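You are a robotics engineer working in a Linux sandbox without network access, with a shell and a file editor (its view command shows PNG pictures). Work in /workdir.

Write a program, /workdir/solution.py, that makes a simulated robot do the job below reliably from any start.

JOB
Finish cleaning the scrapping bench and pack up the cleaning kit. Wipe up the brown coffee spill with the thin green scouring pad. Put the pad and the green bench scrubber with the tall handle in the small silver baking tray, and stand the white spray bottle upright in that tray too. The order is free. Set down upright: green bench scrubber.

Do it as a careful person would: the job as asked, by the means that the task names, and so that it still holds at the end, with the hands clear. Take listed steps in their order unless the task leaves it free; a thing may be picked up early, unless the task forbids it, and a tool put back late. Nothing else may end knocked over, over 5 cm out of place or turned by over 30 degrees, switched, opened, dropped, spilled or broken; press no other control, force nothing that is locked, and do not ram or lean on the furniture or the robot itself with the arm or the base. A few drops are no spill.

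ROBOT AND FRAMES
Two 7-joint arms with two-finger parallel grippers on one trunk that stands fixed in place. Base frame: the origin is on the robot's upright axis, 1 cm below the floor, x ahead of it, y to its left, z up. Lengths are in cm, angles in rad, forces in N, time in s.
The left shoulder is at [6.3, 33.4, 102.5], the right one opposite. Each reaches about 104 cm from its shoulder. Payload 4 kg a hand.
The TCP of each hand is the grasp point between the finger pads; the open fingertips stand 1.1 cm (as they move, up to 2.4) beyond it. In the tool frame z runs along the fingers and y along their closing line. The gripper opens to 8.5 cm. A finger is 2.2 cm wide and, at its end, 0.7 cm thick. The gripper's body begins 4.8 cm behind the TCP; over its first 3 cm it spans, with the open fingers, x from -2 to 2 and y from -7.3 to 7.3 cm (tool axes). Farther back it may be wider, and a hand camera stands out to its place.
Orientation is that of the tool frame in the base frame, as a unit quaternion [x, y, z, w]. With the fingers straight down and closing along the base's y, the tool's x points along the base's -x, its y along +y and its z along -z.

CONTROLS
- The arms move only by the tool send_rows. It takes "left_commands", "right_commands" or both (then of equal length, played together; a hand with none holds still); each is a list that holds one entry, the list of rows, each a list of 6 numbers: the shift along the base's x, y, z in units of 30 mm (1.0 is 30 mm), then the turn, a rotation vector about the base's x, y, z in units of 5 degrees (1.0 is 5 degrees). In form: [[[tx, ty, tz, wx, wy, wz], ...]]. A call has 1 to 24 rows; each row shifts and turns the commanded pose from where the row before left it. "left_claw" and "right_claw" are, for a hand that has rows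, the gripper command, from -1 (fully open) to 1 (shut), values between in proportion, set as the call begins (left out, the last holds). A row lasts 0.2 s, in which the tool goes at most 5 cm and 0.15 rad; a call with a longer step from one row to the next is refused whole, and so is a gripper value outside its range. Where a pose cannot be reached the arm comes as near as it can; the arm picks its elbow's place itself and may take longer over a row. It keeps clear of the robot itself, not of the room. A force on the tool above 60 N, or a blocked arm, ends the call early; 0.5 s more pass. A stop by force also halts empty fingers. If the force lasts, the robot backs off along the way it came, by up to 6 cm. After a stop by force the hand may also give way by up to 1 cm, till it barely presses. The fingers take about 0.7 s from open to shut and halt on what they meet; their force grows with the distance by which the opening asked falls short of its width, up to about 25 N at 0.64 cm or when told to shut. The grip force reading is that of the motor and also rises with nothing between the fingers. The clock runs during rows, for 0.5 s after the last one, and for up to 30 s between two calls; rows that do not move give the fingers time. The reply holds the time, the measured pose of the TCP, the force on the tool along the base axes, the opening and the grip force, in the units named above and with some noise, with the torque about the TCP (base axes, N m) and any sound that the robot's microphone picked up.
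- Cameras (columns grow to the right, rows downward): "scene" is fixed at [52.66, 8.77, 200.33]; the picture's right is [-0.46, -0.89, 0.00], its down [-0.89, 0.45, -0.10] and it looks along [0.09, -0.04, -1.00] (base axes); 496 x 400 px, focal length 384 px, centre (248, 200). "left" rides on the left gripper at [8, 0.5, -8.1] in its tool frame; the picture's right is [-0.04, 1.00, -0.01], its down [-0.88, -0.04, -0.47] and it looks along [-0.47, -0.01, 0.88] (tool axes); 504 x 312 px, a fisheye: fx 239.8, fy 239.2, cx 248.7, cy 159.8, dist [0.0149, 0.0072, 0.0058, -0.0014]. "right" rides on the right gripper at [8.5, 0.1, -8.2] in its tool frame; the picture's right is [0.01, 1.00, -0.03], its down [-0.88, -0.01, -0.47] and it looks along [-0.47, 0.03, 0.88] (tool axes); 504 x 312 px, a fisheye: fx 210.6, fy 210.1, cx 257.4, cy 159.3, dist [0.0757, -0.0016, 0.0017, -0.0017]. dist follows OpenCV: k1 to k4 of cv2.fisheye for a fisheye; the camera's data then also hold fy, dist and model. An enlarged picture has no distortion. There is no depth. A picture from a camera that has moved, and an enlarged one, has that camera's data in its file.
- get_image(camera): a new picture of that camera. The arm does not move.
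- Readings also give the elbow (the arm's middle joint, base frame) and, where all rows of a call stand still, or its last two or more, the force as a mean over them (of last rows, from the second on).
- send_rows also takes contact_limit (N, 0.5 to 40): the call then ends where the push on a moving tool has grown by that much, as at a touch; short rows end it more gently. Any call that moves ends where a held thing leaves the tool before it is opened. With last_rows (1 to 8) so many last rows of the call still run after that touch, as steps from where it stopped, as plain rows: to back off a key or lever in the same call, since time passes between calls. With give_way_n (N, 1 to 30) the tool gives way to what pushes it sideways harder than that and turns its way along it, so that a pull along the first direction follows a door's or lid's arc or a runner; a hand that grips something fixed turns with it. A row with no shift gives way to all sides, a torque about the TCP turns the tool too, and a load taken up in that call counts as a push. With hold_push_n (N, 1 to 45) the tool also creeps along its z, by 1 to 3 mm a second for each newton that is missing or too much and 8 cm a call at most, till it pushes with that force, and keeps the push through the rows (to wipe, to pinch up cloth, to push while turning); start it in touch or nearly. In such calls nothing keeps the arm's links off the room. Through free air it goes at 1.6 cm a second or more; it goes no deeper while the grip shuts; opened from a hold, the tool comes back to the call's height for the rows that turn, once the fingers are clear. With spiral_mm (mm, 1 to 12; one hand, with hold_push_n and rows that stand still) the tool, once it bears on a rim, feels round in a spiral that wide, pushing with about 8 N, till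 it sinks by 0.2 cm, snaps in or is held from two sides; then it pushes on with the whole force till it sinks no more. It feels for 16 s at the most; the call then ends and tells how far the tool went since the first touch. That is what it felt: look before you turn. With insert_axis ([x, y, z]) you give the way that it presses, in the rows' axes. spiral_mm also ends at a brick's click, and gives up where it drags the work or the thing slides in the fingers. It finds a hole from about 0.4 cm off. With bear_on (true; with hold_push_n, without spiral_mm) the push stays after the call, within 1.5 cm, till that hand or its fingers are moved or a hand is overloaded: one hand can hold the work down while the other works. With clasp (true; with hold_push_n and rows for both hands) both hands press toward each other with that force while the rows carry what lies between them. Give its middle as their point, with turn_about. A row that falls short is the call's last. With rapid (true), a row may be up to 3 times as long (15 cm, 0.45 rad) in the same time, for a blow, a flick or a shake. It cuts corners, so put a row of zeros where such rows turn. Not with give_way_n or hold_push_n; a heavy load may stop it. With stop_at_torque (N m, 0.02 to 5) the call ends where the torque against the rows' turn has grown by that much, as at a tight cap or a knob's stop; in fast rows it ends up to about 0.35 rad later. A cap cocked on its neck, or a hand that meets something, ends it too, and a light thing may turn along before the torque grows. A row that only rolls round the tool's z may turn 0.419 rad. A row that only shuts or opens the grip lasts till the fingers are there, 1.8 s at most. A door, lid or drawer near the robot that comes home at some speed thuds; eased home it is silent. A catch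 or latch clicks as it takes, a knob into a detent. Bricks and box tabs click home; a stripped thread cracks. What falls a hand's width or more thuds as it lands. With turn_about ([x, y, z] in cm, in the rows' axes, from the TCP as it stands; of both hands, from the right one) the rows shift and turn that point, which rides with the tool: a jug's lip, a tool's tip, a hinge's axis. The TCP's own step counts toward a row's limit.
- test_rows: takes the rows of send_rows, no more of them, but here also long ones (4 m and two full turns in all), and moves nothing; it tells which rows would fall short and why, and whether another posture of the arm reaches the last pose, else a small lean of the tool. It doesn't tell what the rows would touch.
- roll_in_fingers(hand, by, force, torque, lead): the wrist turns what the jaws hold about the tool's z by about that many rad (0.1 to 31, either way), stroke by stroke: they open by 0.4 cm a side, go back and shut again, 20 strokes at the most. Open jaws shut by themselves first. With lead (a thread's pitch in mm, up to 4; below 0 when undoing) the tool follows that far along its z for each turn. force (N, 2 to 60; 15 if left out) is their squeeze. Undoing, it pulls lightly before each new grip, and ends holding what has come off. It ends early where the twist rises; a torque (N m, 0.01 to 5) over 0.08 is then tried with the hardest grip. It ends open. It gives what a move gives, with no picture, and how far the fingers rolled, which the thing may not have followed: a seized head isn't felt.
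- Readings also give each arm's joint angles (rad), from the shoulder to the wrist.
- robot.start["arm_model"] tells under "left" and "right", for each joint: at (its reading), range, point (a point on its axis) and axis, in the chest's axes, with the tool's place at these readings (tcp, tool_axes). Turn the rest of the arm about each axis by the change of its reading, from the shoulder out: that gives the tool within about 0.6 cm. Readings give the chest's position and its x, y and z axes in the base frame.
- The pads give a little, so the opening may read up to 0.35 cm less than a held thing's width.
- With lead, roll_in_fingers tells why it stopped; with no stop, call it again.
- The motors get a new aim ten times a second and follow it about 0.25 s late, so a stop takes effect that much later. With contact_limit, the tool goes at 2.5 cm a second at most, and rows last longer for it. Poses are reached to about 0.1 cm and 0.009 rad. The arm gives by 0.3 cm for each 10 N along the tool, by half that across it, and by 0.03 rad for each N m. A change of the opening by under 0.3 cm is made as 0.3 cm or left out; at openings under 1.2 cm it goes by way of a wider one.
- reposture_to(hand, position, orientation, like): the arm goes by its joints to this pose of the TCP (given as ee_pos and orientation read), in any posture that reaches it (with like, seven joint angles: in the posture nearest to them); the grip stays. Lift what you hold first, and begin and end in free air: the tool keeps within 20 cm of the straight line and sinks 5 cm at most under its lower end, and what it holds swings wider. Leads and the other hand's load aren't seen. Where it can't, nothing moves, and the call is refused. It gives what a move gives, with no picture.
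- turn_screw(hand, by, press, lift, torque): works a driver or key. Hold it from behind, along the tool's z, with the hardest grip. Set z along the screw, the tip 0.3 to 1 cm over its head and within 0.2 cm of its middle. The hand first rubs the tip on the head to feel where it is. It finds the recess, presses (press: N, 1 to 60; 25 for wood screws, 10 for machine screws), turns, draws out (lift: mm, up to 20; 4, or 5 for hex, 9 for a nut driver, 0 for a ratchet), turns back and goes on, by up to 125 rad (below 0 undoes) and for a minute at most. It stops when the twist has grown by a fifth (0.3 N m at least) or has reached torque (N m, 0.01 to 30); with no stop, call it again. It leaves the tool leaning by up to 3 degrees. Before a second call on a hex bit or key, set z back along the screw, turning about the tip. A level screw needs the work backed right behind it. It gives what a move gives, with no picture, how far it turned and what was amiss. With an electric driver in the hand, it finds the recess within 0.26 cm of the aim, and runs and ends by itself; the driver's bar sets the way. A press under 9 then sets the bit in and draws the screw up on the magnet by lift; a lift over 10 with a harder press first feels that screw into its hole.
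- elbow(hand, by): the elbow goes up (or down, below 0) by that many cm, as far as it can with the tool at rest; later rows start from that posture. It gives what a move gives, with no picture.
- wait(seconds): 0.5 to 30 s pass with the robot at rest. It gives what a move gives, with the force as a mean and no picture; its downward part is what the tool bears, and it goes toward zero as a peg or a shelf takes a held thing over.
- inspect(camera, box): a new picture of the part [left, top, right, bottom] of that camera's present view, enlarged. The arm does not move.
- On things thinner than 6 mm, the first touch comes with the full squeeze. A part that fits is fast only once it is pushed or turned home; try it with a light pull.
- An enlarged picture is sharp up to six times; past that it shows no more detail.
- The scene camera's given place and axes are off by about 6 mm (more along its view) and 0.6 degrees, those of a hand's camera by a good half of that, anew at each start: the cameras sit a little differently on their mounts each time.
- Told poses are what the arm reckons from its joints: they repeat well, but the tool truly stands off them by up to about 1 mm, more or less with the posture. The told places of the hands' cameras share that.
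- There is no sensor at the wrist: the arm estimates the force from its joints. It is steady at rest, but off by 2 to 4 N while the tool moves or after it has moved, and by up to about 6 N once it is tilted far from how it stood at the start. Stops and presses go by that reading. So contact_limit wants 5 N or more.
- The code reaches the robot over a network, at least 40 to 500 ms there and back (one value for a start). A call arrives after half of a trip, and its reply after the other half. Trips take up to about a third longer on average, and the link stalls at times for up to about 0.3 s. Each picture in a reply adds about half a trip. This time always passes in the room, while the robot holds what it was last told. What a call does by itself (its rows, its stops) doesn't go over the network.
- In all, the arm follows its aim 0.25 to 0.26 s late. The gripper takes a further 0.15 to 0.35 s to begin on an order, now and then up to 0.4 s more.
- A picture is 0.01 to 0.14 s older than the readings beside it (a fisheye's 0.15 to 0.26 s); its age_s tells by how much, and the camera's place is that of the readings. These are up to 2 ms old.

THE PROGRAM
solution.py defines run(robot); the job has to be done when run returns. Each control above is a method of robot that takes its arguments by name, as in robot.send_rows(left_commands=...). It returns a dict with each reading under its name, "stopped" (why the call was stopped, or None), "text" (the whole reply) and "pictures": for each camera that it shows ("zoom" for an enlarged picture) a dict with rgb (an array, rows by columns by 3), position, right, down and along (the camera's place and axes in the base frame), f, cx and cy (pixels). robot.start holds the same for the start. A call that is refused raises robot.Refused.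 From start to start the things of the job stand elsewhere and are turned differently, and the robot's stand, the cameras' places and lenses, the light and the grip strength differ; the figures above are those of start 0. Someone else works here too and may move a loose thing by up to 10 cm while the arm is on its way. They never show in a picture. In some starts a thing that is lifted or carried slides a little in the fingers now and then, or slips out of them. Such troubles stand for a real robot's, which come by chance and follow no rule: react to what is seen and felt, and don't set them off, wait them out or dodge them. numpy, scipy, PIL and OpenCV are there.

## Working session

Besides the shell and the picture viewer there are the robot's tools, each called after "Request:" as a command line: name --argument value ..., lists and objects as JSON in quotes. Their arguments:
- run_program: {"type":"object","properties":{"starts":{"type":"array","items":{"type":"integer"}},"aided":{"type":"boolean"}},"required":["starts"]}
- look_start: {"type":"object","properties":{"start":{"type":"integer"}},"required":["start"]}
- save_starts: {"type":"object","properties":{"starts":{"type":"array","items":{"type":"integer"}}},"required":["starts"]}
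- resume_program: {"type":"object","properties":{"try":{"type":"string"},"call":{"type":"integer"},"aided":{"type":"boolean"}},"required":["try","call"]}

Start 0 reads:
t: 0.0
left_ee_pos: [33.28, 17.53, 119.51]
left_orientation: [0.001, 1.0, 0.0, 0.0]
left_contact_force: [0.0, 0.0, 0.0]
left_torque: [0.0, 0.0, 0.0]
left_width: 8.52
left_grasp_force: 0.0
left_joint angles: [0.595, 0.009, 0.086, 1.372, 0.0, 1.761, 2.632]
left_elbow: [6.7, 33.2, 144.61]
right_ee_pos: [34.46, -15.15, 119.56]
right_orientation: [-0.001, 1.0, -0.001, 0.001]
right_contact_force: [0.0, 0.0, 0.0]
right_torque: [0.0, 0.0, 0.0]
right_width: 8.52
right_grasp_force: 0.0
right_joint angles: [0.555, 0.065, -0.003, 1.312, 0.003, 1.763, 2.585]
right_elbow: [8.6, -32.01, 144.51]
chest position: [0.01, -0.01, 102.46]
chest axes: [[1.0, -0.0003, 0.0], [0.0003, 1.0, 0.0], [0.0, 0.0, 1.0]]
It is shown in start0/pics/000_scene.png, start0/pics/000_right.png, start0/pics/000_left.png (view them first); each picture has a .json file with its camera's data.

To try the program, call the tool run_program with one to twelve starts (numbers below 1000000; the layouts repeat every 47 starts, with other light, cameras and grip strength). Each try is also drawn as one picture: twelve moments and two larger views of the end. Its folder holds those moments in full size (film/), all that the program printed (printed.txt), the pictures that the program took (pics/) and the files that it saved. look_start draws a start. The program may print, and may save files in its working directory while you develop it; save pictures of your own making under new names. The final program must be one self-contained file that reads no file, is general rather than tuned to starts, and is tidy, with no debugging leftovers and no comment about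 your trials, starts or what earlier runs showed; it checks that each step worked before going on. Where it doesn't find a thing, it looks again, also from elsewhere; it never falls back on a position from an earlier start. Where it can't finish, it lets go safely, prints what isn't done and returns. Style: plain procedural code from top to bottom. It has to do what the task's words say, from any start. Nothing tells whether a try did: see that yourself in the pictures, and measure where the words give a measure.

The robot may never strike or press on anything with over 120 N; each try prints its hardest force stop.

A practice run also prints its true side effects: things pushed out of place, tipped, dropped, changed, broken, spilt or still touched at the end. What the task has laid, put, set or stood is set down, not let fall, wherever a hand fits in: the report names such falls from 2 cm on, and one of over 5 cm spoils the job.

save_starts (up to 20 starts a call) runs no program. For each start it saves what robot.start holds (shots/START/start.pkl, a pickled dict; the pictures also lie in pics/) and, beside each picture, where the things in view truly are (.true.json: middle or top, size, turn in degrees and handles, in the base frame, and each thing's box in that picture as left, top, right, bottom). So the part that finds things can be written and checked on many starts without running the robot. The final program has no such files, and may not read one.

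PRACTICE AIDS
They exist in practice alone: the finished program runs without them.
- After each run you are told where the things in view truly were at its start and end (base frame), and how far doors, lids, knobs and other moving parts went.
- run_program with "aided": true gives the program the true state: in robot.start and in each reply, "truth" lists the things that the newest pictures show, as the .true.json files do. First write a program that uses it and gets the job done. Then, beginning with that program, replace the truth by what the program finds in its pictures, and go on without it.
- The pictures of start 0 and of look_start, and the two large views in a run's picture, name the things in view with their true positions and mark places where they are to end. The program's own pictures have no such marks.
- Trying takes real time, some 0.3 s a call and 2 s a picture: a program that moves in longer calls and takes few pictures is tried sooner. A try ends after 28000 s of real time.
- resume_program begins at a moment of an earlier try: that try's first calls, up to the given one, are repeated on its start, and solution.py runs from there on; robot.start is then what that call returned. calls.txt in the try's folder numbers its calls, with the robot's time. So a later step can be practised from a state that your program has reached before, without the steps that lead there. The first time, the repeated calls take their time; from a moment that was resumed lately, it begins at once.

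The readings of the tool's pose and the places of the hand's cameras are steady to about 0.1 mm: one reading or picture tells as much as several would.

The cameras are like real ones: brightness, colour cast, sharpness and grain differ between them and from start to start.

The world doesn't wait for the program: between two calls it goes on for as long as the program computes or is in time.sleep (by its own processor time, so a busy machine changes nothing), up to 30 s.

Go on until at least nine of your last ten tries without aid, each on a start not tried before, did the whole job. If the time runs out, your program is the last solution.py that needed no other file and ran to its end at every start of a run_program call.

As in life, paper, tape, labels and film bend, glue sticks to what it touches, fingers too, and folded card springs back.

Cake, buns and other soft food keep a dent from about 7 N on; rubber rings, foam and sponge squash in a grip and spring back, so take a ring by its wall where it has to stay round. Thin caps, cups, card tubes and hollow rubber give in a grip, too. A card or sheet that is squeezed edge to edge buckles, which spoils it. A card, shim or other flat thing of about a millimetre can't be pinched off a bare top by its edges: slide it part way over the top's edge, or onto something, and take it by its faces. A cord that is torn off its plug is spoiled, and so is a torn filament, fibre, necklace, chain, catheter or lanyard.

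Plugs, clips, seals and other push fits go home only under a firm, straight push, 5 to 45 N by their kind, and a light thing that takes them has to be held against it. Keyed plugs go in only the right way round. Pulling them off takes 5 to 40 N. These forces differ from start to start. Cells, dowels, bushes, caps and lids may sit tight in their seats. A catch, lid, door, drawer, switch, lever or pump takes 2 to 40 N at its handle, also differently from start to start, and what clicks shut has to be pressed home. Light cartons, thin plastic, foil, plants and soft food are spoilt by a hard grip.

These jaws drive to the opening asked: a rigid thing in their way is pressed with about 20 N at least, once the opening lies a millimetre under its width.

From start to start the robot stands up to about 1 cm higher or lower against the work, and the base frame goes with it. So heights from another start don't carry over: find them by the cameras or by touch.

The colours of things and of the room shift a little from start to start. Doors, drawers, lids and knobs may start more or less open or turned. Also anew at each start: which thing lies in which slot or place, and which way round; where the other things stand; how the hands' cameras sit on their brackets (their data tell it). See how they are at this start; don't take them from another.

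```bash
cd /workdir && ls -laR . | head -50 && for f in start0/pics/*.json; do echo $f; cat $f; echo; done; nproc; free -g; python3 -c "import cv2, scipy, numpy; print(cv2.__version__, scipy.__version__, numpy.__version__)"; pip list 2>/dev/null
```

```text
.:
total 16
drwxr-xr-x  4 agent agent 4096 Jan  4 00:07 .
drwxr-xr-x 22 root  root  4096 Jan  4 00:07 ..
drwxr-xr-x  2 agent agent 4096 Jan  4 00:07 pics
drwxr-xr-x  3 agent agent 4096 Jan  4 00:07 start0

./pics:
total 8
drwxr-xr-x 2 agent agent 4096 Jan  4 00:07 .
drwxr-xr-x 4 agent agent 4096 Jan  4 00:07 ..

./start0:
total 12
drwxr-xr-x 3 agent agent 4096 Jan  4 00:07 .
drwxr-xr-x 4 agent agent 4096 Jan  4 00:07 ..
drwxr-xr-x 2 agent agent 4096 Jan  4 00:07 pics

./start0/pics:
total 728
drwxr-xr-x 2 agent agent   4096 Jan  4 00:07 .
drwxr-xr-x 3 agent agent   4096 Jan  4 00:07 ..
-rw-r--r-- 1 agent agent    269 Jan  1  1970 000_left.json
-rw-r--r-- 1 agent agent 213842 Jan  1  1970 000_left.png
-rw-r--r-- 1 agent agent    274 Jan  1  1970 000_right.json
-rw-r--r-- 1 agent agent 241793 Jan  1  1970 000_right.png
-rw-r--r-- 1 agent agent    195 Jan  1  1970 000_scene.json
-rw-r--r-- 1 agent agent 261445 Jan  1  1970 000_scene.png
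start0/pics/000_left.json
{"position": [25.28, 18.06, 127.6], "right": [0.0392, 0.9992, 0.0063], "down": [0.8792, -0.0375, 0.4749], "along": [0.4748, -0.013, -0.88], "f": 239.8, "cx": 248.7, "cy": 159.8, "fy": 239.2, "dist": [0.0149, 0.0072, 0.0058, -0.0014], "model": "fisheye", "age_s": 0.232}
start0/pics/000_right.json
{"position": [25.98, -15.09, 127.54], "right": [-0.0096, 0.9996, 0.0264], "down": [0.8807, -0.004, 0.4737], "along": [0.4736, 0.0279, -0.8803], "f": 210.6, "cx": 257.4, "cy": 159.3, "fy": 210.1, "dist": [0.0757, -0.0016, 0.0017, -0.0017], "model": "fisheye", "age_s": 0.235}
start0/pics/000_scene.json
{"position": [52.66, 8.77, 200.33], "right": [-0.4567, -0.8896, 0.0], "down": [-0.8855, 0.4546, -0.0962], "along": [0.0856, -0.0439, -0.9954], "f": 384.2, "cx": 248.0, "cy": 200.0, "age_s": 0.04}
2
               total        used        free      shared  buff/cache   available
Mem:               3           0           3           0           0           3
Swap:              0           0           0
4.12.0 1.16.1 2.3.5
```

View /workdir/start0/pics/000_scene.png

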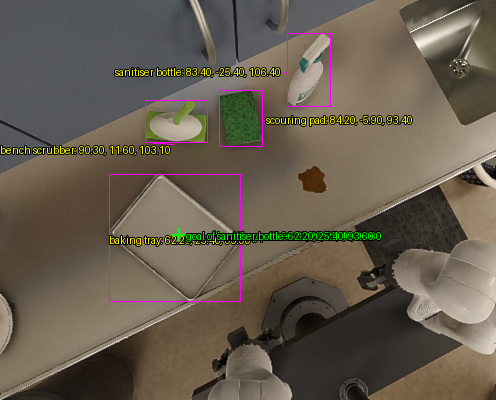

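View /workdir/start0/pics/000_left.png

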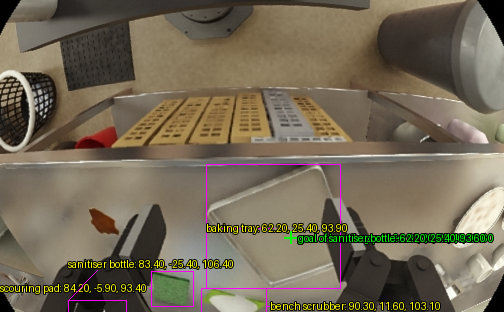

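View /workdir/start0/pics/000_right.png

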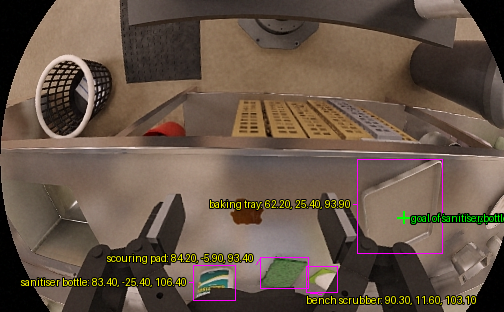

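Request:
save_starts --starts '[0,1,2,3,4,5,6,7,8,9,10,11,12,13,14,15,16,17,18,19]'

```text
shots/0: start.pkl, pics/000_scene.true.json, pics/000_right.true.json, pics/000_left.true.json
shots/1: start.pkl, pics/000_scene.true.json, pics/000_right.true.json, pics/000_left.true.json
shots/2: start.pkl, pics/000_scene.true.json, pics/000_right.true.json, pics/000_left.true.json
shots/3: start.pkl, pics/000_scene.true.json, pics/000_right.true.json, pics/000_left.true.json
shots/4: start.pkl, pics/000_scene.true.json, pics/000_right.true.json, pics/000_left.true.json
shots/5: start.pkl, pics/000_scene.true.json, pics/000_right.true.json, pics/000_left.true.json
shots/6: start.pkl, pics/000_scene.true.json, pics/000_right.true.json, pics/000_left.true.json
shots/7: start.pkl, pics/000_scene.true.json, pics/000_right.true.json, pics/000_left.true.json
shots/8: start.pkl, pics/000_scene.true.json, pics/000_right.true.json, pics/000_left.true.json
shots/9: start.pkl, pics/000_scene.true.json, pics/000_right.true.json, pics/000_left.true.json
shots/10: start.pkl, pics/000_scene.true.json, pics/000_right.true.json, pics/000_left.true.json
shots/11: start.pkl, pics/000_scene.true.json, pics/000_right.true.json, pics/000_left.true.json
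shots/12: start.pkl, pics/000_scene.true.json, pics/000_right.true.json, pics/000_left.true.json
shots/13: start.pkl, pics/000_scene.true.json, pics/000_right.true.json, pics/000_left.true.json
shots/14: start.pkl, pics/000_scene.true.json, pics/000_right.true.json, pics/000_left.true.json
shots/15: start.pkl, pics/000_scene.true.json, pics/000_right.true.json, pics/000_left.true.json
shots/16: start.pkl, pics/000_scene.true.json, pics/000_right.true.json, pics/000_left.true.json
shots/17: start.pkl, pics/000_scene.true.json, pics/000_right.true.json, pics/000_left.true.json
shots/18: start.pkl, pics/000_scene.true.json, pics/000_right.true.json, pics/000_left.true.json
shots/19: start.pkl, pics/000_scene.true.json, pics/000_right.true.json, pics/000_left.true.json
```

```bash
cd /workdir && ls -la shots/0 shots/0/pics && cat shots/0/pics/000_scene.true.json && python3 -c "
import pickle
d=pickle.load(open('shots/0/start.pkl','rb'))
for k,v in d.items():
    if k=='pictures':
        for c,p in v.items(): print(c,{kk:(vv if kk!='rgb' else vv.shape) for kk,vv in p.items()})
    else: print(k,repr(v))
"
```

```text
shots/0:
total 1520
drwxr-xr-x  3 agent agent    4096 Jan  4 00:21 .
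drwxr-xr-x 22 agent agent    4096 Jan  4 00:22 ..
drwxr-xr-x  2 agent agent    4096 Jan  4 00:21 pics
-rw-r--r--  1 agent agent 1543543 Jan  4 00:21 start.pkl

shots/0/pics:
total 736
drwxr-xr-x 2 agent agent   4096 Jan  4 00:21 .
drwxr-xr-x 3 agent agent   4096 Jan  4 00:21 ..
-rw-r--r-- 1 agent agent    269 Jan  1  1970 000_left.json
-rw-r--r-- 1 agent agent 212042 Jan  1  1970 000_left.png
-rw-r--r-- 1 agent agent    694 Jan  1  1970 000_left.true.json
-rw-r--r-- 1 agent agent    274 Jan  1  1970 000_right.json
-rw-r--r-- 1 agent agent 244870 Jan  1  1970 000_right.png
-rw-r--r-- 1 agent agent    695 Jan  1  1970 000_right.true.json
-rw-r--r-- 1 agent agent    195 Jan  1  1970 000_scene.json
-rw-r--r-- 1 agent agent 261992 Jan  1  1970 000_scene.png
-rw-r--r-- 1 agent agent    693 Jan  1  1970 000_scene.true.json
{"time_s": 0.0, "things": [{"name": "scouring pad", "centre": [84.2, -5.9, 93.4], "size": [15.0, 10.0, 0.9], "yaw": 164.0, "tilt": 0, "foot_top_z": [93.0, 93.9], "box": [219, 90, 262, 146]}, {"name": "baking tray", "centre": [62.2, 25.4, 93.9], "size": [30.0, 22.0, 2.0], "yaw": 24.0, "tilt": 0, "foot_top_z": [92.9, 94.9], "box": [109, 174, 240, 301]}, {"name": "bench scrubber", "centre": [90.3, 11.6, 103.1], "size": [17.0, 8.2, 20.6], "yaw": 59.0, "tilt": 0, "foot_top_z": [92.8, 113.4], "box": [145, 100, 207, 142]}, {"name": "sanitiser bottle", "centre": [83.4, -25.4, 106.4], "size": [11.1, 5.8, 27.0], "yaw": -67.0, "tilt": 0, "foot_top_z": [92.9, 119.9], "box": [287, 33, 330, 106]}]}stopped None
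text 't: 0.0\nleft_ee_pos: [33.28, 17.53, 119.51]\nleft_orientation: [0.001, 1.0, 0.0, 0.0]\nleft_contact_force: [0.0, 0.0, 0.0]\nleft_torque: [0.0, 0.0, 0.0]\nleft_width: 8.52\nleft_grasp_force: 0.0\nleft_joint angles: [0.595, 0.009, 0.086, 1.372, 0.0, 1.761, 2.632]\nleft_elbow: [6.7, 33.2, 144.61]\nright_ee_pos: [34.46, -15.15, 119.56]\nright_orientation: [-0.001, 1.0, -0.001, 0.001]\nright_contact_force: [0.0, 0.0, 0.0]\nright_torque: [0.0, 0.0, 0.0]\nright_width: 8.52\nright_grasp_force: 0.0\nright_joint angles: [0.555, 0.065, -0.003, 1.312, 0.003, 1.763, 2.585]\nright_elbow: [8.6, -32.01, 144.51]\nchest position: [0.01, -0.01, 102.46]\nchest axes: [[1.0, -0.0003, 0.0], [0.0003, 1.0, 0.0], [0.0, 0.0, 1.0]]'
t 0.0
left_ee_pos [33.28, 17.53, 119.51]
left_orientation [0.001, 1.0, 0.0, 0.0]
left_contact_force [0.0, 0.0, 0.0]
left_torque [0.0, 0.0, 0.0]
left_width 8.52
left_grasp_force 0.0
left_joint angles [0.595, 0.009, 0.086, 1.372, 0.0, 1.761, 2.632]
left_elbow [6.7, 33.2, 144.61]
right_ee_pos [34.46, -15.15, 119.56]
right_orientation [-0.001, 1.0, -0.001, 0.001]
right_contact_force [0.0, 0.0, 0.0]
right_torque [0.0, 0.0, 0.0]
right_width 8.52
right_grasp_force 0.0
right_joint angles [0.555, 0.065, -0.003, 1.312, 0.003, 1.763, 2.585]
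right_elbow [8.6, -32.01, 144.51]
chest position [0.01, -0.01, 102.46]
chest axes [[1.0, -0.0003, 0.0], [0.0003, 1.0, 0.0], [0.0, 0.0, 1.0]]
scene {'position': array([ 52.66,   8.77, 200.33]), 'right': array([-0.4567, -0.8896,  0.    ]), 'down': array([-0.8855,  0.4546, -0.0962]), 'along': array([ 0.0856, -0.0439, -0.9954]), 'f': 384.2, 'cx': 248.0, 'cy': 200.0, 'age_s': 0.04, 'rgb': (400, 496, 3)}
right {'position': array([ 25.98, -15.09, 127.54]), 'right': array([-0.0096,  0.9996,  0.0264]), 'down': array([ 0.8807, -0.004 ,  0.4737]), 'along': array([ 0.4736,  0.0279, -0.8803]), 'f': 210.6, 'cx': 257.4, 'cy': 159.3, 'fy': 210.1, 'dist': array([ 0.0757, -0.0016,  0.0017, -0.0017]), 'model': 'fisheye', 'age_s': 0.235, 'rgb': (312, 504, 3)}
left {'position': array([ 25.28,  18.06, 127.6 ]), 'right': array([0.0392, 0.9992, 0.0063]), 'down': array([ 0.8792, -0.0375,  0.4749]), 'along': array([ 0.4748, -0.013 , -0.88  ]), 'f': 239.8, 'cx': 248.7, 'cy': 159.8, 'fy': 239.2, 'dist': array([ 0.0149,  0.0072,  0.0058, -0.0014]), 'model': 'fisheye', 'age_s': 0.232, 'rgb': (312, 504, 3)}
arm_model {'left': {'at': [0.59533, 0.00908, 0.08552, 1.37253, -0.00087, 1.76034, 2.63231], 'range': [[-3.05433, 3.05433], [-2.19911, 2.19911], [-3.05433, 3.05433], [0.03491, 2.53073], [-3.05433, 3.05433], [-2.04204, 2.04204], [-3.05433, 3.05433]], 'point': [[6.0, 33.0, -12.84], [6.3, 33.44, 0.0], [6.82, 33.87, 21.04], [6.66, 33.2, 42.07], [24.22, 22.65, 46.0], [33.29, 17.56, 47.99], [33.28, 17.55, 31.24]], 'axis': [[0.0, 0.0, -1.0], [0.5608, 0.8279, 0.0], [0.0075, -0.0051, 1.0], [0.488, 0.8728, 0.0008], [0.8572, -0.4794, 0.1882], [0.4881, 0.8728, 0.0], [-0.0001, 0.0, -1.0]], 'slides': [False, False, False, False, False, False, False], 'tcp': [33.28, 17.55, 17.04], 'tool_axes': [[-1.0, 0.0007, 0.0001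], [0.0007, 1.0, 0.0], [-0.0001, 0.0, -1.0]]}, 'right': {'at': [0.55484, 0.06493, -0.00419, 1.31231, 0.00297, 1.76331, 2.58536], 'range': [[-3.05433, 3.05433], [-2.19911, 2.19911], [-3.05433, 3.05433], [0.03491, 2.53073], [-3.05433, 3.05433], [-2.04204, 2.04204], [-3.05433, 3.05433]], 'point': [[6.0, -33.0, -12.84], [6.28, -33.46, 0.0], [7.78, -33.28, 20.99], [8.6, -32.02, 41.99], [25.6, -20.63, 46.0], [34.41, -15.1, 48.03], [34.43, -15.12, 31.29]], 'axis': [[0.0, 0.0, 1.0], [-0.5269, 0.8499, 0.0], [-0.0551, -0.0342, -0.9979], [-0.5304, 0.8477, 0.0003], [-0.8319, -0.5205, -0.1923], [-0.53, 0.848, -0.0026], [-0.0021, 0.0017, 1.0]], 'slides': [False, False, False, False, False, False, False], 'tcp': [34.46, -15.14, 17.08], 'tool_axes': [[-1.0, -0.0024, -0.0021], [-0.0024, 1.0, -0.0017], [0.0021, -0.0017, -1.0]]}}
```

Request:
save_starts --starts '[20,21,22,23,24,25,26,27,28,29]'

```text
shots/20: start.pkl, pics/000_scene.true.json, pics/000_right.true.json, pics/000_left.true.json
shots/21: start.pkl, pics/000_scene.true.json, pics/000_right.true.json, pics/000_left.true.json
shots/22: start.pkl, pics/000_scene.true.json, pics/000_right.true.json, pics/000_left.true.json
shots/23: start.pkl, pics/000_scene.true.json, pics/000_right.true.json, pics/000_left.true.json
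shots/24: start.pkl, pics/000_scene.true.json, pics/000_right.true.json, pics/000_left.true.json
shots/25: start.pkl, pics/000_scene.true.json, pics/000_right.true.json, pics/000_left.true.json
shots/26: start.pkl, pics/000_scene.true.json, pics/000_right.true.json, pics/000_left.true.json
shots/27: start.pkl, pics/000_scene.true.json, pics/000_right.true.json, pics/000_left.true.json
shots/28: start.pkl, pics/000_scene.true.json, pics/000_right.true.json, pics/000_left.true.json
shots/29: start.pkl, pics/000_scene.true.json, pics/000_right.true.json, pics/000_left.true.json
```

```bash
cd /workdir && mkdir -p dev && cat > dev/mont.py <<'E'
import sys,cv2,numpy as np
def mont(files,out,cols=4,scale=1.0,labels=None):
    ims=[cv2.imread(f) if isinstance(f,str) else f for f in files]
    h=max(i.shape[0] for i in ims);w=max(i.shape[1] for i in ims)
    rows=(len(ims)+cols-1)//cols
    M=np.zeros((rows*h,cols*w,3),np.uint8)
    for k,i in enumerate(ims):
        r,c=divmod(k,cols); i=i.copy()
        cv2.putText(i,str(labels[k] if labels else k),(4,18),0,0.6,(0,255,255),2)
        M[r*h:r*h+i.shape[0],c*w:c*w+i.shape[1]]=i
    if scale!=1: M=cv2.resize(M,None,fx=scale,fy=scale,interpolation=cv2.INTER_AREA if scale<1 else cv2.INTER_CUBIC)
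    cv2.imwrite(out,M)
E
cd dev; python3 -c "
from mont import mont
mont([f'../shots/{i}/pics/000_scene.png' for i in range(12)],'m0.png',labels=list(range(12)))
mont([f'../shots/{i}/pics/000_scene.png' for i in range(12,24)],'m1.png',labels=list(range(12,24)))
import json,pickle
for i in range(30):
    t=json.load(open(f'../shots/{i}/pics/000_scene.true.json'))
    d=pickle.load(open(f'../shots/{i}/start.pkl','rb'))
    s=d['pictures']['scene']
    print(i,'cam',s['position'],s['along'],s['f'],d['left_ee_pos'],d['right_ee_pos'])
    for th in sorted(t['things'],key=lambda t:t['name']): print('   ',th['name'],th['centre'],th['size'],th['yaw'],th['tilt'],th['foot_top_z'])
"
```

```text
0 cam [ 52.66   8.77 200.33] [ 0.0856 -0.0439 -0.9954] 384.2 [33.28, 17.53, 119.51] [34.46, -15.15, 119.56]
    baking tray [62.2, 25.4, 93.9] [30.0, 22.0, 2.0] 24.0 0 [92.9, 94.9]
    bench scrubber [90.3, 11.6, 103.1] [17.0, 8.2, 20.6] 59.0 0 [92.8, 113.4]
    sanitiser bottle [83.4, -25.4, 106.4] [11.1, 5.8, 27.0] -67.0 0 [92.9, 119.9]
    scouring pad [84.2, -5.9, 93.4] [15.0, 10.0, 0.9] 164.0 0 [93.0, 93.9]
1 cam [ -5.65  69.78 211.45] [ 0.4533 -0.4425 -0.7737] 546.2 [35.57, 29.15, 118.96] [46.28, -58.24, 118.93]
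    baking tray [58.0, 39.5, 93.4] [30.0, 22.0, 2.0] 124.0 0 [92.4, 94.4]
    bench scrubber [93.1, 15.0, 102.5] [17.0, 8.2, 20.6] 38.0 0 [92.2, 112.8]
    sanitiser bottle [97.6, -5.2, 105.8] [11.1, 5.8, 27.0] 79.0 0 [92.4, 119.3]
    scouring pad [80.2, -16.8, 92.8] [15.0, 10.0, 0.9] 96.0 0 [92.4, 93.3]
2 cam [ 58.88  43.43 194.71] [ 0.1876 -0.3608 -0.9136] 440.5 [39.7, 23.16, 118.2] [36.95, -6.95, 118.17]
    baking tray [62.3, 27.5, 92.6] [30.0, 22.0, 2.0] 82.0 0 [91.6, 93.6]
    bench scrubber [92.8, 32.4, 101.8] [17.0, 8.2, 20.6] 111.0 0 [91.5, 112.1]
    sanitiser bottle [89.2, -22.2, 105.1] [11.1, 5.8, 27.0] 157.0 0 [91.6, 118.6]
    scouring pad [80.4, 4.0, 92.1] [15.0, 10.0, 0.9] -27.0 0 [91.6, 92.5]
3 cam [ 50.33  -6.35 197.98] [ 0.0481 -0.416  -0.9081] 444.7 [36.88, -7.44, 118.22] [32.66, -43.42, 120.76]
    baking tray [63.8, -29.0, 92.6] [30.0, 22.0, 2.0] 155.0 0 [91.6, 93.6]
    bench scrubber [93.1, -36.6, 101.8] [17.0, 8.2, 20.6] -20.0 0 [91.5, 112.1]
    sanitiser bottle [59.6, -86.2, 105.1] [11.1, 5.8, 27.0] -33.0 0 [91.6, 118.6]
    scouring pad [49.1, -73.5, 92.1] [15.0, 10.0, 0.9] -89.0 0 [91.6, 92.5]
4 cam [ 36.1   11.83 199.06] [ 0.343  -0.0821 -0.9357] 467.4 [32.16, 19.5, 119.25] [34.4, -15.22, 119.24]
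    baking tray [65.8, 24.0, 93.6] [30.0, 22.0, 2.0] 52.0 0 [92.6, 94.6]
    bench scrubber [95.6, 23.7, 102.8] [17.0, 8.2, 20.6] -118.0 0 [92.5, 113.1]
    sanitiser bottle [91.4, -30.4, 106.1] [11.1, 5.8, 27.0] -92.0 0 [92.6, 119.6]
    scouring pad [81.5, -12.7, 93.1] [15.0, 10.0, 0.9] 112.0 0 [92.7, 93.6]
5 cam [ 42.33  20.8  210.84] [ 0.2833 -0.1907 -0.9399] 466.1 [34.77, 14.47, 119.5] [30.65, -57.84, 121.98]
    baking tray [57.8, 11.0, 93.9] [30.0, 22.0, 2.0] -166.0 0 [92.9, 94.9]
    bench scrubber [89.7, 29.9, 103.0] [17.0, 8.2, 20.6] -32.0 0 [92.8, 113.3]
    sanitiser bottle [75.9, -39.0, 106.4] [11.1, 5.8, 27.0] 31.0 0 [92.9, 119.9]
    scouring pad [73.4, -19.8, 93.3] [15.0, 10.0, 0.9] -134.0 0 [92.9, 93.8]
6 cam [ 47.69  29.2  208.19] [ 0.1298 -0.2611 -0.9565] 487.5 [31.76, 20.25, 122.66] [33.95, -54.05, 119.05]
    baking tray [56.8, 26.1, 93.5] [30.0, 22.0, 2.0] -81.0 0 [92.5, 94.5]
    bench scrubber [76.0, 26.4, 102.7] [17.0, 8.2, 20.6] 94.0 0 [92.4, 113.0]
    sanitiser bottle [93.5, -15.2, 106.0] [11.1, 5.8, 27.0] 126.0 0 [92.5, 119.5]
    scouring pad [81.3, -21.3, 93.0] [15.0, 10.0, 0.9] -103.0 0 [92.5, 93.4]
7 cam [ 20.85  60.82 224.06] [ 0.3359 -0.4214 -0.8424] 549.5 [34.96, 13.88, 119.21] [32.21, -56.22, 119.22]
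    baking tray [64.5, 20.3, 93.6] [30.0, 22.0, 2.0] 50.0 0 [92.6, 94.6]
    bench scrubber [93.5, 15.1, 102.8] [17.0, 8.2, 20.6] 152.0 0 [92.5, 113.1]
    sanitiser bottle [89.2, -15.8, 106.1] [11.1, 5.8, 27.0] 100.0 0 [92.6, 119.6]
    scouring pad [78.2, -23.6, 93.1] [15.0, 10.0, 0.9] 111.0 0 [92.6, 93.5]
8 cam [ 20.84  45.55 179.42] [ 0.5077 -0.4514 -0.7338] 413.4 [34.2, 15.59, 119.06] [35.03, -13.67, 119.09]
    baking tray [61.4, 14.2, 93.5] [30.0, 22.0, 2.0] 168.0 0 [92.5, 94.5]
    bench scrubber [73.3, 35.0, 102.6] [17.0, 8.2, 20.6] -145.0 0 [92.3, 112.9]
    sanitiser bottle [94.2, -36.7, 106.0] [11.1, 5.8, 27.0] -157.0 0 [92.5, 119.5]
    scouring pad [73.2, -11.5, 92.9] [15.0, 10.0, 0.9] 147.0 0 [92.5, 93.4]
9 cam [ 45.15 -37.04 199.02] [ 0.2901  0.2684 -0.9186] 419.1 [33.96, 16.22, 118.09] [36.27, -9.83, 122.16]
    baking tray [60.4, 25.2, 92.4] [30.0, 22.0, 2.0] 174.0 0 [91.4, 93.4]
    bench scrubber [87.0, -42.9, 101.6] [17.0, 8.2, 20.6] 24.0 0 [91.3, 111.9]
    sanitiser bottle [91.0, 26.9, 104.9] [11.1, 5.8, 27.0] -73.0 0 [91.4, 118.4]
    scouring pad [58.4, -0.2, 91.9] [15.0, 10.0, 0.9] -6.0 0 [91.5, 92.4]
10 cam [ 51.76 -45.54 209.57] [ 0.1613  0.4181 -0.894 ] 527.6 [34.47, 15.07, 120.76] [31.76, -56.67, 117.91]
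    baking tray [63.5, 27.1, 92.3] [30.0, 22.0, 2.0] 25.0 0 [91.3, 93.3]
    bench scrubber [84.5, -1.7, 101.5] [17.0, 8.2, 20.6] 97.0 0 [91.2, 111.8]
    sanitiser bottle [98.1, -31.4, 104.8] [11.1, 5.8, 27.0] -58.0 0 [91.3, 118.3]
    scouring pad [76.2, -22.0, 91.8] [15.0, 10.0, 0.9] 13.0 0 [91.3, 92.2]
11 cam [ 52.43  22.69 192.78] [ 0.159  -0.2561 -0.9535] 434.3 [34.98, 13.85, 119.21] [34.49, -14.88, 119.19]
    baking tray [64.2, 14.6, 93.6] [30.0, 22.0, 2.0] 3.0 0 [92.6, 94.6]
    bench scrubber [88.2, 16.8, 102.7] [17.0, 8.2, 20.6] -82.0 0 [92.5, 113.0]
    sanitiser bottle [80.2, -15.6, 106.1] [11.1, 5.8, 27.0] 16.0 0 [92.6, 119.6]Traceback (most recent call last):
  File "<string>", line 11, in <module>
    for th in sorted(t['things'],key=lambda t:t['name']): print('   ',th['name'],th['centre'],th['size'],th['yaw'],th['tilt'],th['foot_top_z'])
                                                                                              ~~^^^^^^^^
KeyError: 'size'
```

View /workdir/dev/m0.png

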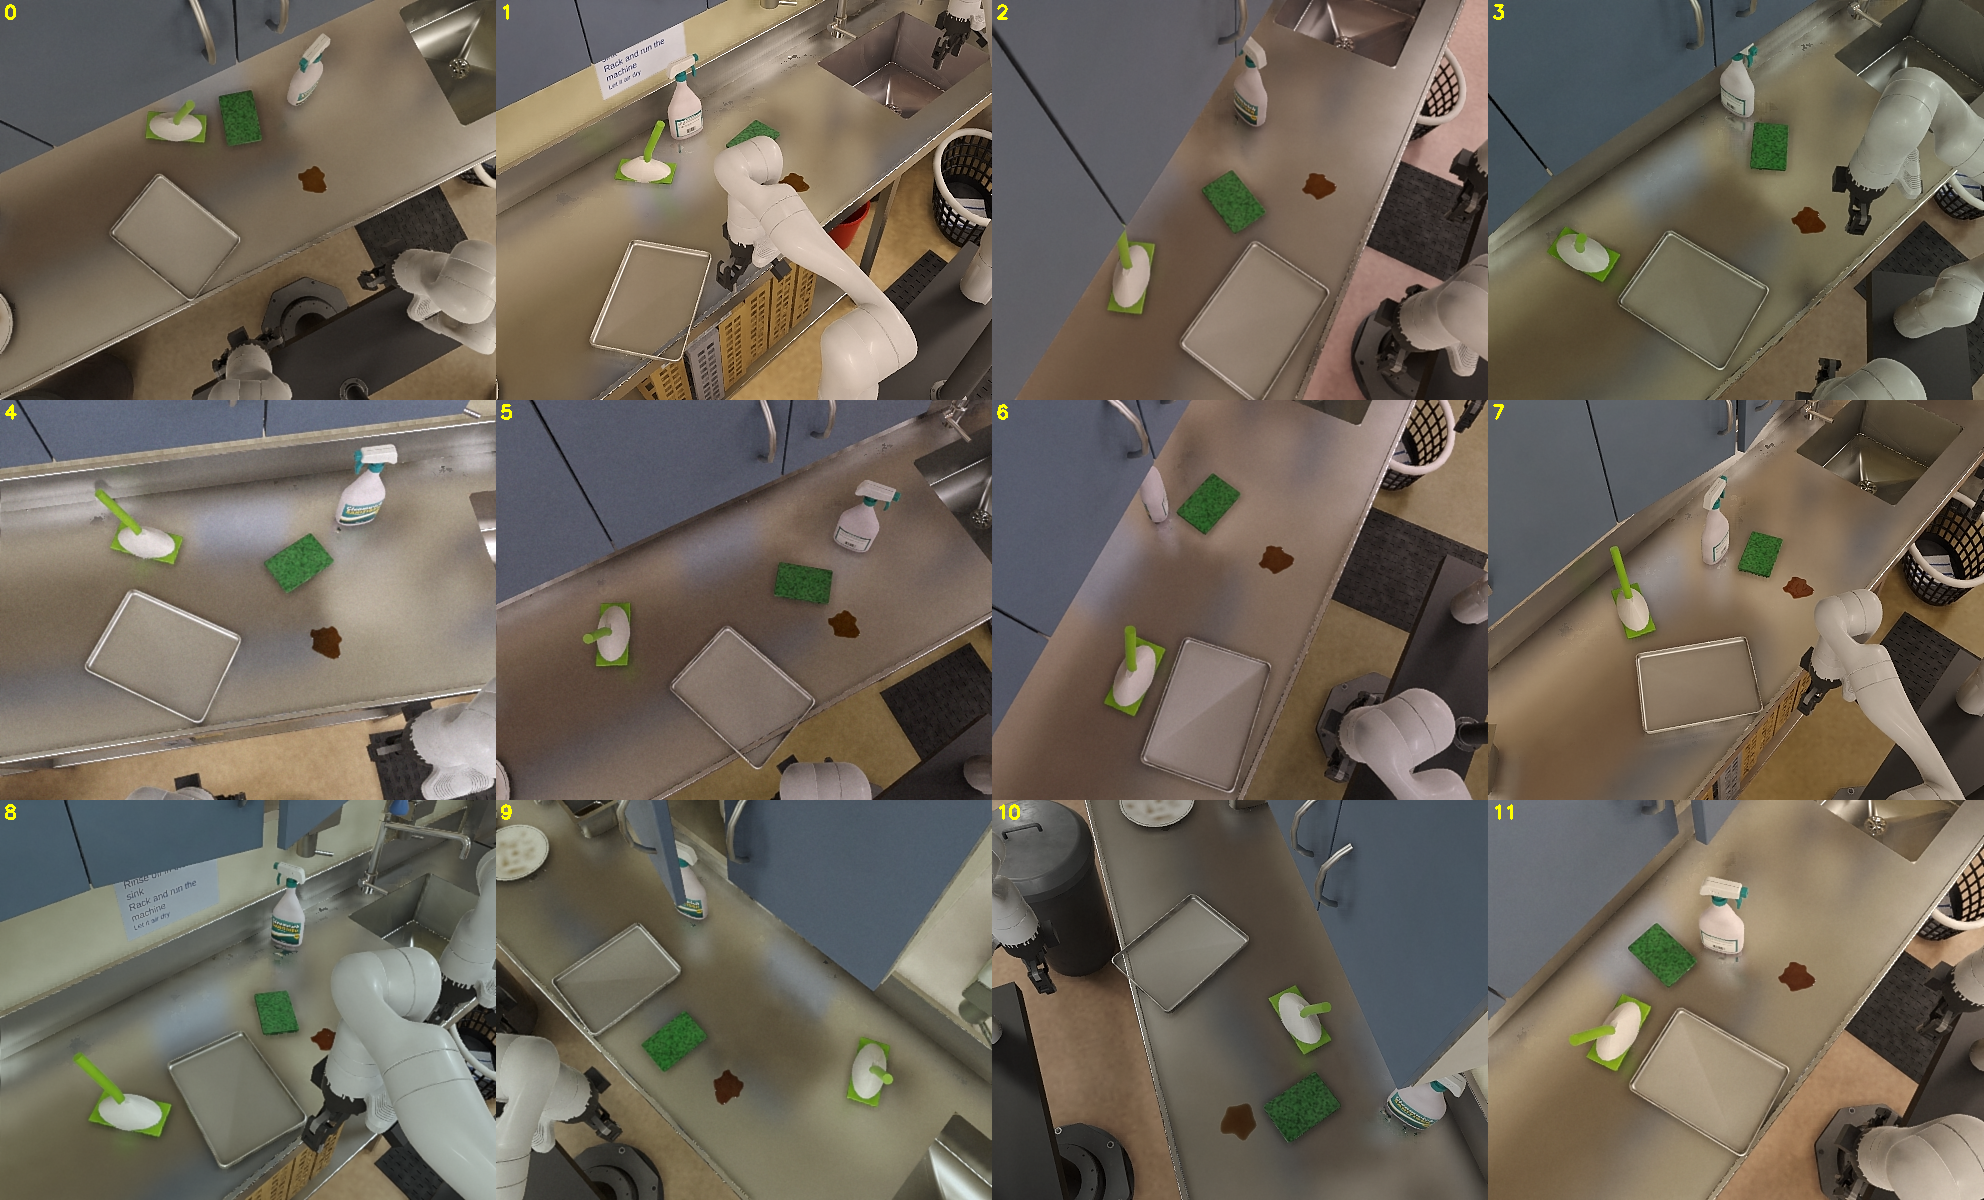

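View /workdir/dev/m1.png

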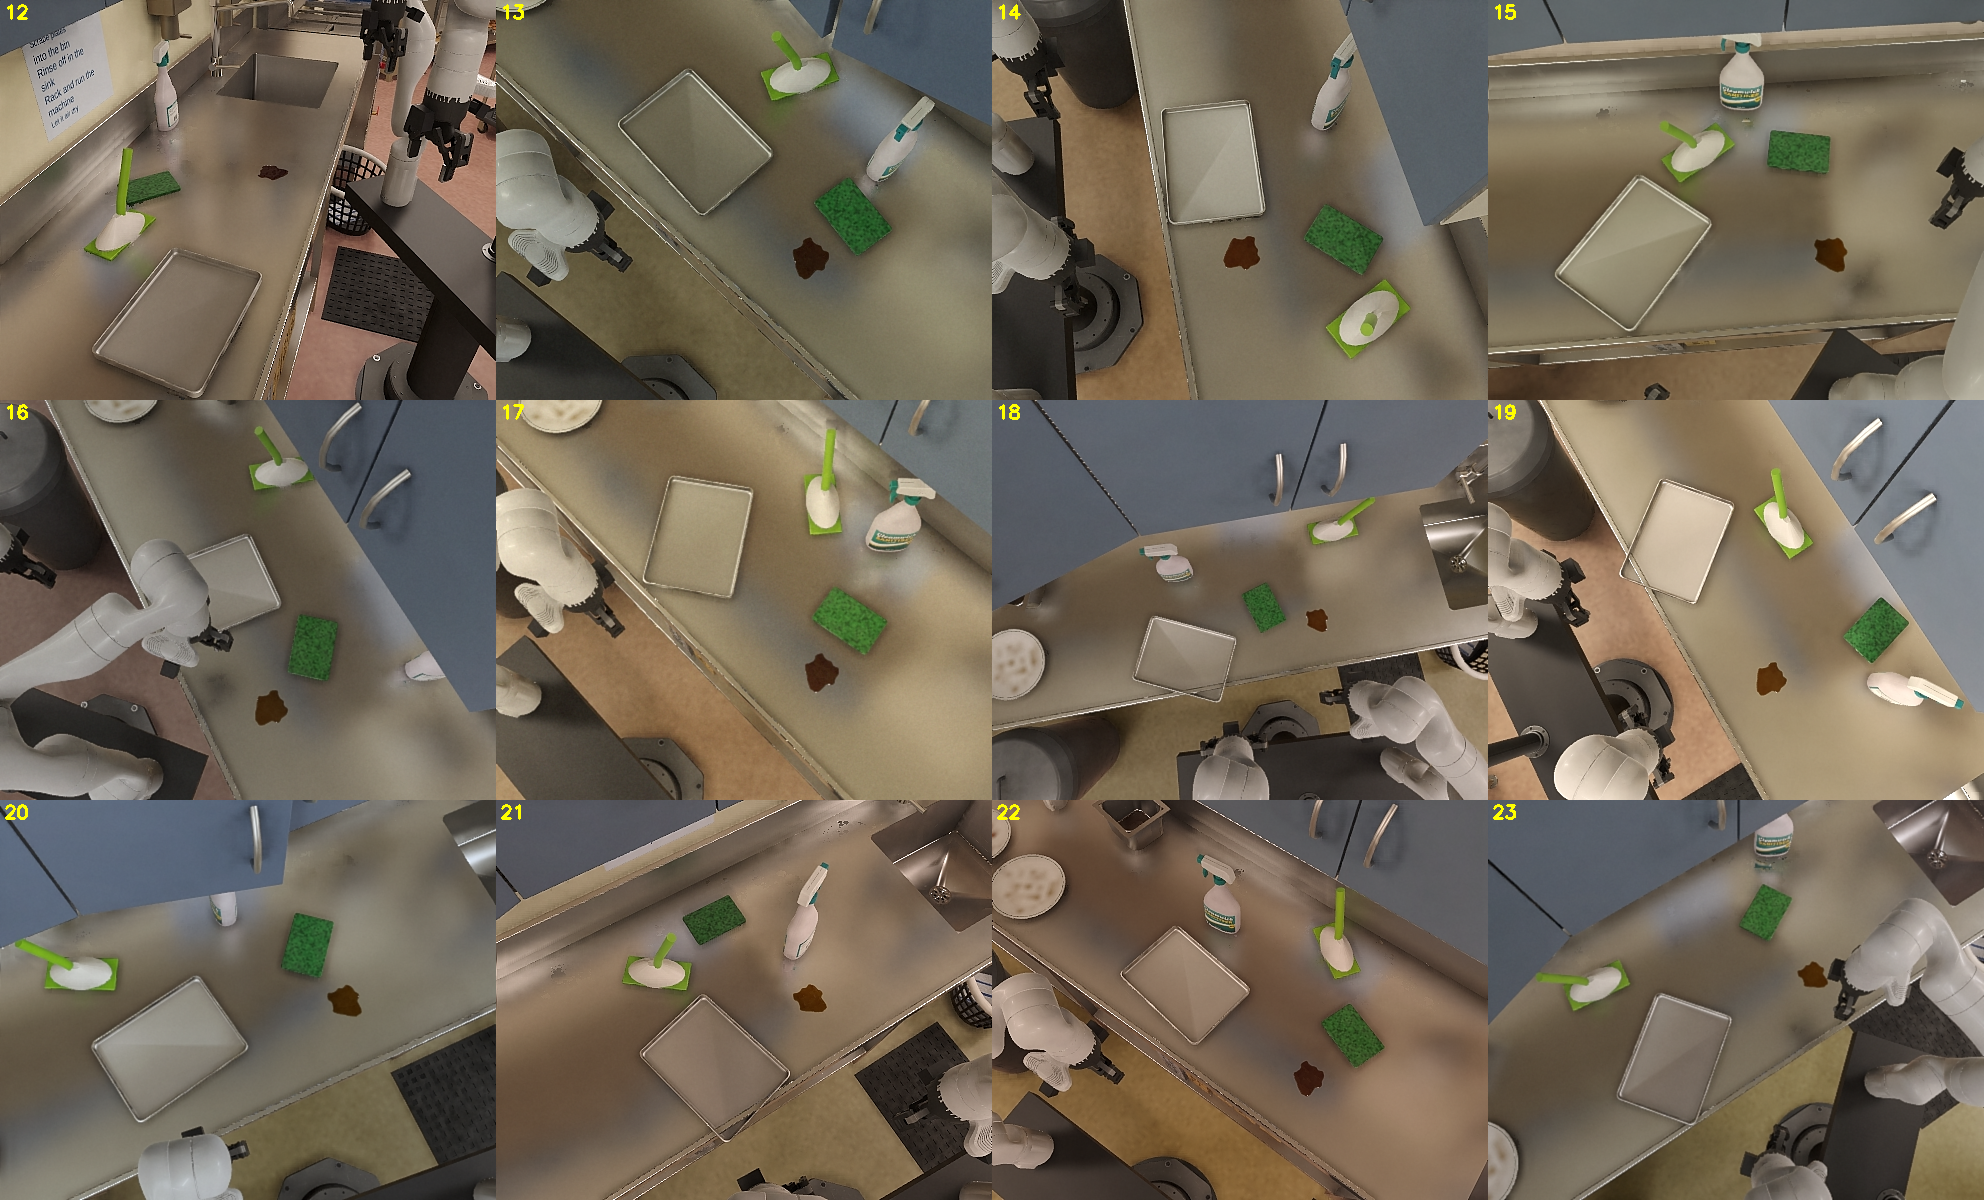

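```bash
cd /workdir/dev; cat ../shots/11/pics/000_scene.true.json; echo; python3 -c "
import json,pickle
for i in range(11,30):
    t=json.load(open(f'../shots/{i}/pics/000_scene.true.json'))
    d=pickle.load(open(f'../shots/{i}/start.pkl','rb'))
    s=d['pictures']['scene']
    print(i,'cam',s['position'],s['f'],d['left_ee_pos'],d['right_ee_pos'],d['chest position'])
    print('    ',' | '.join(f\"{th['name'].split()[-1]} {th.get('centre')} {th.get('yaw')}\" if 'size' in th else str(th) for th in sorted(t['things'],key=lambda t:t['name'])))
"
```

```text
{"time_s": 0.0, "things": [{"name": "scouring pad", "centre": [91.1, -4.5, 93.0], "size": [15.0, 10.0, 0.9], "yaw": 168.0, "tilt": 0, "foot_top_z": [92.6, 93.5], "box": [140, 123, 209, 188]}, {"name": "baking tray", "centre": [64.2, 14.6, 93.6], "size": [30.0, 22.0, 2.0], "yaw": 3.0, "tilt": 0, "foot_top_z": [92.6, 94.6], "box": [141, 208, 301, 356]}, {"name": "bench scrubber", "centre": [88.2, 16.8, 102.7], "size": [17.0, 8.2, 20.6], "yaw": -82.0, "tilt": 0, "foot_top_z": [92.5, 113.0], "box": [81, 194, 163, 271]}, {"name": "sanitiser bottle", "centre": [80.2, -15.6, 106.1], "size": [11.1, 5.8, 27.0], "yaw": 16.0, "tilt": 0, "foot_top_z": [92.6, 119.6], "box": [211, 76, 260, 154]}, {"name": "sanitiser bottle trigger", "centre": [76.6, -16.6, 115.1], "handles": [[76.0, -16.7, 114.6]], "moves": "turns", "axis": [0.27, -0.96, 0.0], "pivot": [77.0, -16.4, 117.4], "now": -0.0, "shut_open": [0.0, 20.0], "box": [247, 97, 254, 109]}]}
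11 cam [ 52.43  22.69 192.78] 434.3 [34.98, 13.85, 119.21] [34.49, -14.88, 119.19] [0.03, 0.0, 102.48]
     tray [64.2, 14.6, 93.6] 3.0 | scrubber [88.2, 16.8, 102.7] -82.0 | bottle [80.2, -15.6, 106.1] 16.0 | {'name': 'sanitiser bottle trigger', 'centre': [76.6, -16.6, 115.1], 'handles': [[76.0, -16.7, 114.6]], 'moves': 'turns', 'axis': [0.27, -0.96, 0.0], 'pivot': [77.0, -16.4, 117.4], 'now': -0.0, 'shut_open': [0.0, 20.0], 'box': [247, 97, 254, 109]} | pad [91.1, -4.5, 93.0] 168.0
12 cam [ 95.25  63.   163.42] 459.9 [36.95, 7.14, 117.8] [27.99, -25.08, 125.3] [-0.01, -0.0, 102.48]
     tray [85.2, 3.9, 92.2] -133.0 | scrubber [93.1, -25.1, 101.4] 42.0 | bottle [69.7, -76.9, 104.7] 56.0 | pad [83.2, -41.8, 91.7] -173.0
13 cam [ 33.48 -16.26 207.95] 547.2 [34.87, 14.36, 122.15] [33.16, -55.1, 118.99] [0.02, -0.01, 102.48]
     tray [66.6, 22.8, 93.4] 79.0 | scrubber [94.4, 13.1, 102.5] -35.0 | bottle [87.6, -14.8, 105.8] -7.0 | pad [73.0, -15.7, 92.8] -107.0
14 cam [ 57.69 -34.94 195.41] 472.6 [32.92, 18.27, 122.25] [34.46, -15.11, 119.54] [-0.0, -0.01, 102.49]
     tray [59.6, 13.1, 93.9] -94.0 | scrubber [86.1, -29.0, 103.1] 26.0 | bottle [89.7, 20.4, 106.4] 45.0 | pad [85.4, -11.2, 93.4] 136.0
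15 cam [ 28.87 -17.91 195.03] 476.0 [37.27, -5.62, 117.72] [16.43, -65.99, 117.63] [0.01, 0.01, 102.48]
     tray [64.2, -29.6, 92.1] -88.0 | scrubber [67.9, -57.6, 101.2] -106.0 | bottle [68.2, -75.7, 104.6] -148.0 | pad [48.0, -72.2, 91.5] -151.0
16 cam [ 20.89 -55.91 203.84] 457.8 [37.42, -3.98, 118.76] [37.08, -39.69, 118.73] [-0.01, -0.01, 102.47]
     tray [54.8, -34.0, 93.2] -47.0 | scrubber [94.1, -39.5, 102.3] -58.0 | bottle [54.1, -90.5, 105.7] 116.0 | pad [49.6, -62.8, 92.6] -173.0
17 cam [ 32.93 -22.59 209.97] 516.4 [33.97, 16.2, 121.72] [33.66, -54.48, 119.11] [-0.0, 0.02, 102.49]
     tray [64.9, 26.1, 93.5] -145.0 | scrubber [93.2, 10.8, 102.7] -132.0 | bottle [96.3, -7.4, 106.0] -46.0 | pad [74.6, -14.4, 93.0] 99.0
18 cam [ 47.26  19.63 204.95] 331.6 [30.26, 22.23, 124.03] [37.03, -6.43, 118.92] [0.0, 0.02, 102.48]
     tray [51.2, 36.9, 93.4] 69.0 | scrubber [90.5, -19.7, 102.6] 97.0 | bottle [80.6, 37.2, 105.9] -88.0 | pad [65.2, 8.6, 92.9] 20.0
19 cam [ 53.26 -14.1  201.74] 420.5 [34.01, 16.08, 120.23] [34.08, -15.93, 117.94] [-0.03, 0.01, 102.48]
     tray [58.5, 25.7, 92.4] -141.0 | scrubber [85.2, 14.9, 101.5] -86.0 | bottle [85.4, -35.4, 104.8] 121.0 | pad [91.2, -21.5, 91.8] 15.0
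20 cam [ 37.12  20.32 213.09] 525.5 [36.66, 27.84, 118.8] [47.49, -56.23, 118.86] [0.03, 0.01, 102.5]
     tray [63.6, 30.6, 93.3] -74.0 | scrubber [87.9, 45.9, 102.4] -110.0 | bottle [93.7, 8.1, 105.8] 178.0 | pad [77.3, -8.5, 92.7] 146.0
21 cam [ 40.01  16.94 191.31] 415.4 [33.71, 16.84, 122.14] [34.63, -14.65, 119.37] [0.01, -0.01, 102.49]
     tray [63.4, 12.8, 93.8] -160.0 | scrubber [92.2, 15.9, 102.9] 56.0 | bottle [83.5, -21.5, 106.2] 120.0 | pad [100.3, -4.4, 93.2] -86.0
22 cam [ 31.59 -18.78 208.51] 455.7 [33.38, 17.34, 118.38] [33.35, -54.78, 121.94] [-0.0, 0.0, 102.5]
     tray [64.7, 22.5, 92.8] -99.0 | scrubber [97.5, -6.8, 101.9] -127.0 | bottle [86.6, 25.3, 105.3] -83.0 | pad [77.8, -23.1, 92.2] -112.0
23 cam [ 47.08 -18.33 202.11] 404.0 [37.08, -6.37, 118.39] [31.85, -44.05, 118.31] [0.01, 0.01, 102.48]
     tray [65.2, -20.3, 92.7] 89.0 | scrubber [93.1, -32.1, 101.9] -135.0 | bottle [59.4, -87.8, 105.2] -158.0 | pad [54.6, -67.6, 92.2] 80.0
24 cam [ 34.59   9.68 193.96] 378.5 [39.92, 22.74, 117.86] [35.89, -11.24, 120.26] [0.01, -0.01, 102.47]
     tray [52.5, 29.3, 92.3] -19.0 | scrubber [85.2, 27.5, 101.4] 91.0 | bottle [99.8, -11.4, 104.8] -137.0 | pad [82.9, -3.6, 91.7] 114.0
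25 cam [ 38.69  -9.54 197.61] 399.9 [30.13, 22.55, 124.38] [36.85, -7.3, 117.68] [0.01, 0.01, 102.49]
     tray [62.5, 28.1, 92.1] -5.0 | scrubber [90.3, 42.6, 101.2] -131.0 | bottle [86.2, -12.0, 104.6] -34.0 | pad [91.0, 3.4, 91.5] -91.0
26 cam [ 52.37  -7.59 207.36] 443.6 [37.12, 27.17, 119.2] [36.44, -9.22, 119.14] [0.0, -0.0, 102.48]
     tray [62.0, 32.2, 93.6] 110.0 | scrubber [85.2, 44.2, 102.7] 38.0 | bottle [97.0, -28.9, 106.1] -178.0 | pad [89.1, 18.4, 93.0] -60.0
27 cam [ 25.95 -17.27 203.96] 447.8 [31.66, 20.44, 123.64] [34.45, -53.47, 118.13] [-0.02, 0.0, 102.48]
     tray [63.2, 24.0, 92.5] 72.0 | scrubber [89.3, 26.9, 101.7] -29.0 | bottle [88.5, 0.5, 105.0] -84.0 | pad [86.1, -18.9, 92.0] 74.0
28 cam [ 31.69  23.24 199.26] 438.9 [38.43, 25.29, 118.75] [36.36, -9.59, 118.72] [-0.0, -0.0, 102.48]
     tray [58.4, 23.4, 93.1] 1.0 | scrubber [67.4, 54.2, 102.3] 79.0 | bottle [99.4, -17.7, 105.6] -11.0 | pad [90.6, 14.9, 92.6] -26.0
29 cam [ 37.56   9.16 198.37] 508.6 [34.29, 15.53, 119.52] [34.72, -14.46, 119.52] [-0.01, 0.01, 102.5]
     tray [58.6, 21.6, 93.9] -136.0 | scrubber [85.6, 17.7, 103.1] 179.0 | bottle [92.6, -8.3, 106.4] 98.0 | pad [74.2, -11.9, 93.4] 144.0
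```

```bash
cd /workdir && cat > solution.py <<'E'
import numpy as np, time, pickle
from scipy.spatial.transform import Rotation as Rot
def run(robot):
    s=robot.start
    print(s.get('truth'))
    print([a for a in dir(robot) if not a.startswith('_')])
    for box in ([135,85,217,151],[205,85,287,151],[258,28,358,108],[285,157,341,202],[95,170,260,303]):
        r=robot.inspect(camera='scene',box=box)
        print(r['text'],{k:(v if k!='rgb' else v.shape) for k,v in r['pictures']['zoom'].items()})
    r=robot.test_rows(right_commands=[[[10,0,0,0,0,0],[10,0,0,0,0,0],[10,0,0,0,0,0]]])
    print(r)
    t=time.time()
    r=robot.send_rows(right_commands=[[[0.5,0,0,0,-1,0]]*12],left_commands=[[[0.5,0,0,0,-1,0]]*12])
    print(time.time()-t,{k:v for k,v in r.items() if k!='pictures'},list(r['pictures']))
    for c in ('left','right'):
        t=time.time()
        r=robot.get_image(camera=c)
        print(time.time()-t,r['text'])
        r=robot.inspect(camera=c,box=[130,60,380,240])
        print(r['text'],{k:(v if k!='rgb' else v.shape) for k,v in r['pictures']['zoom'].items()})
    r=robot.send_rows(right_commands=[[[0.3,0,-0.3,0,-1,0]]*8],left_commands=[[[0.3,0,-0.3,0,-1,0]]*8])
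    print(r['text'])
    for c in ('left','right','scene'):
        r=robot.get_image(camera=c)
E
```

```text
(no output)
```

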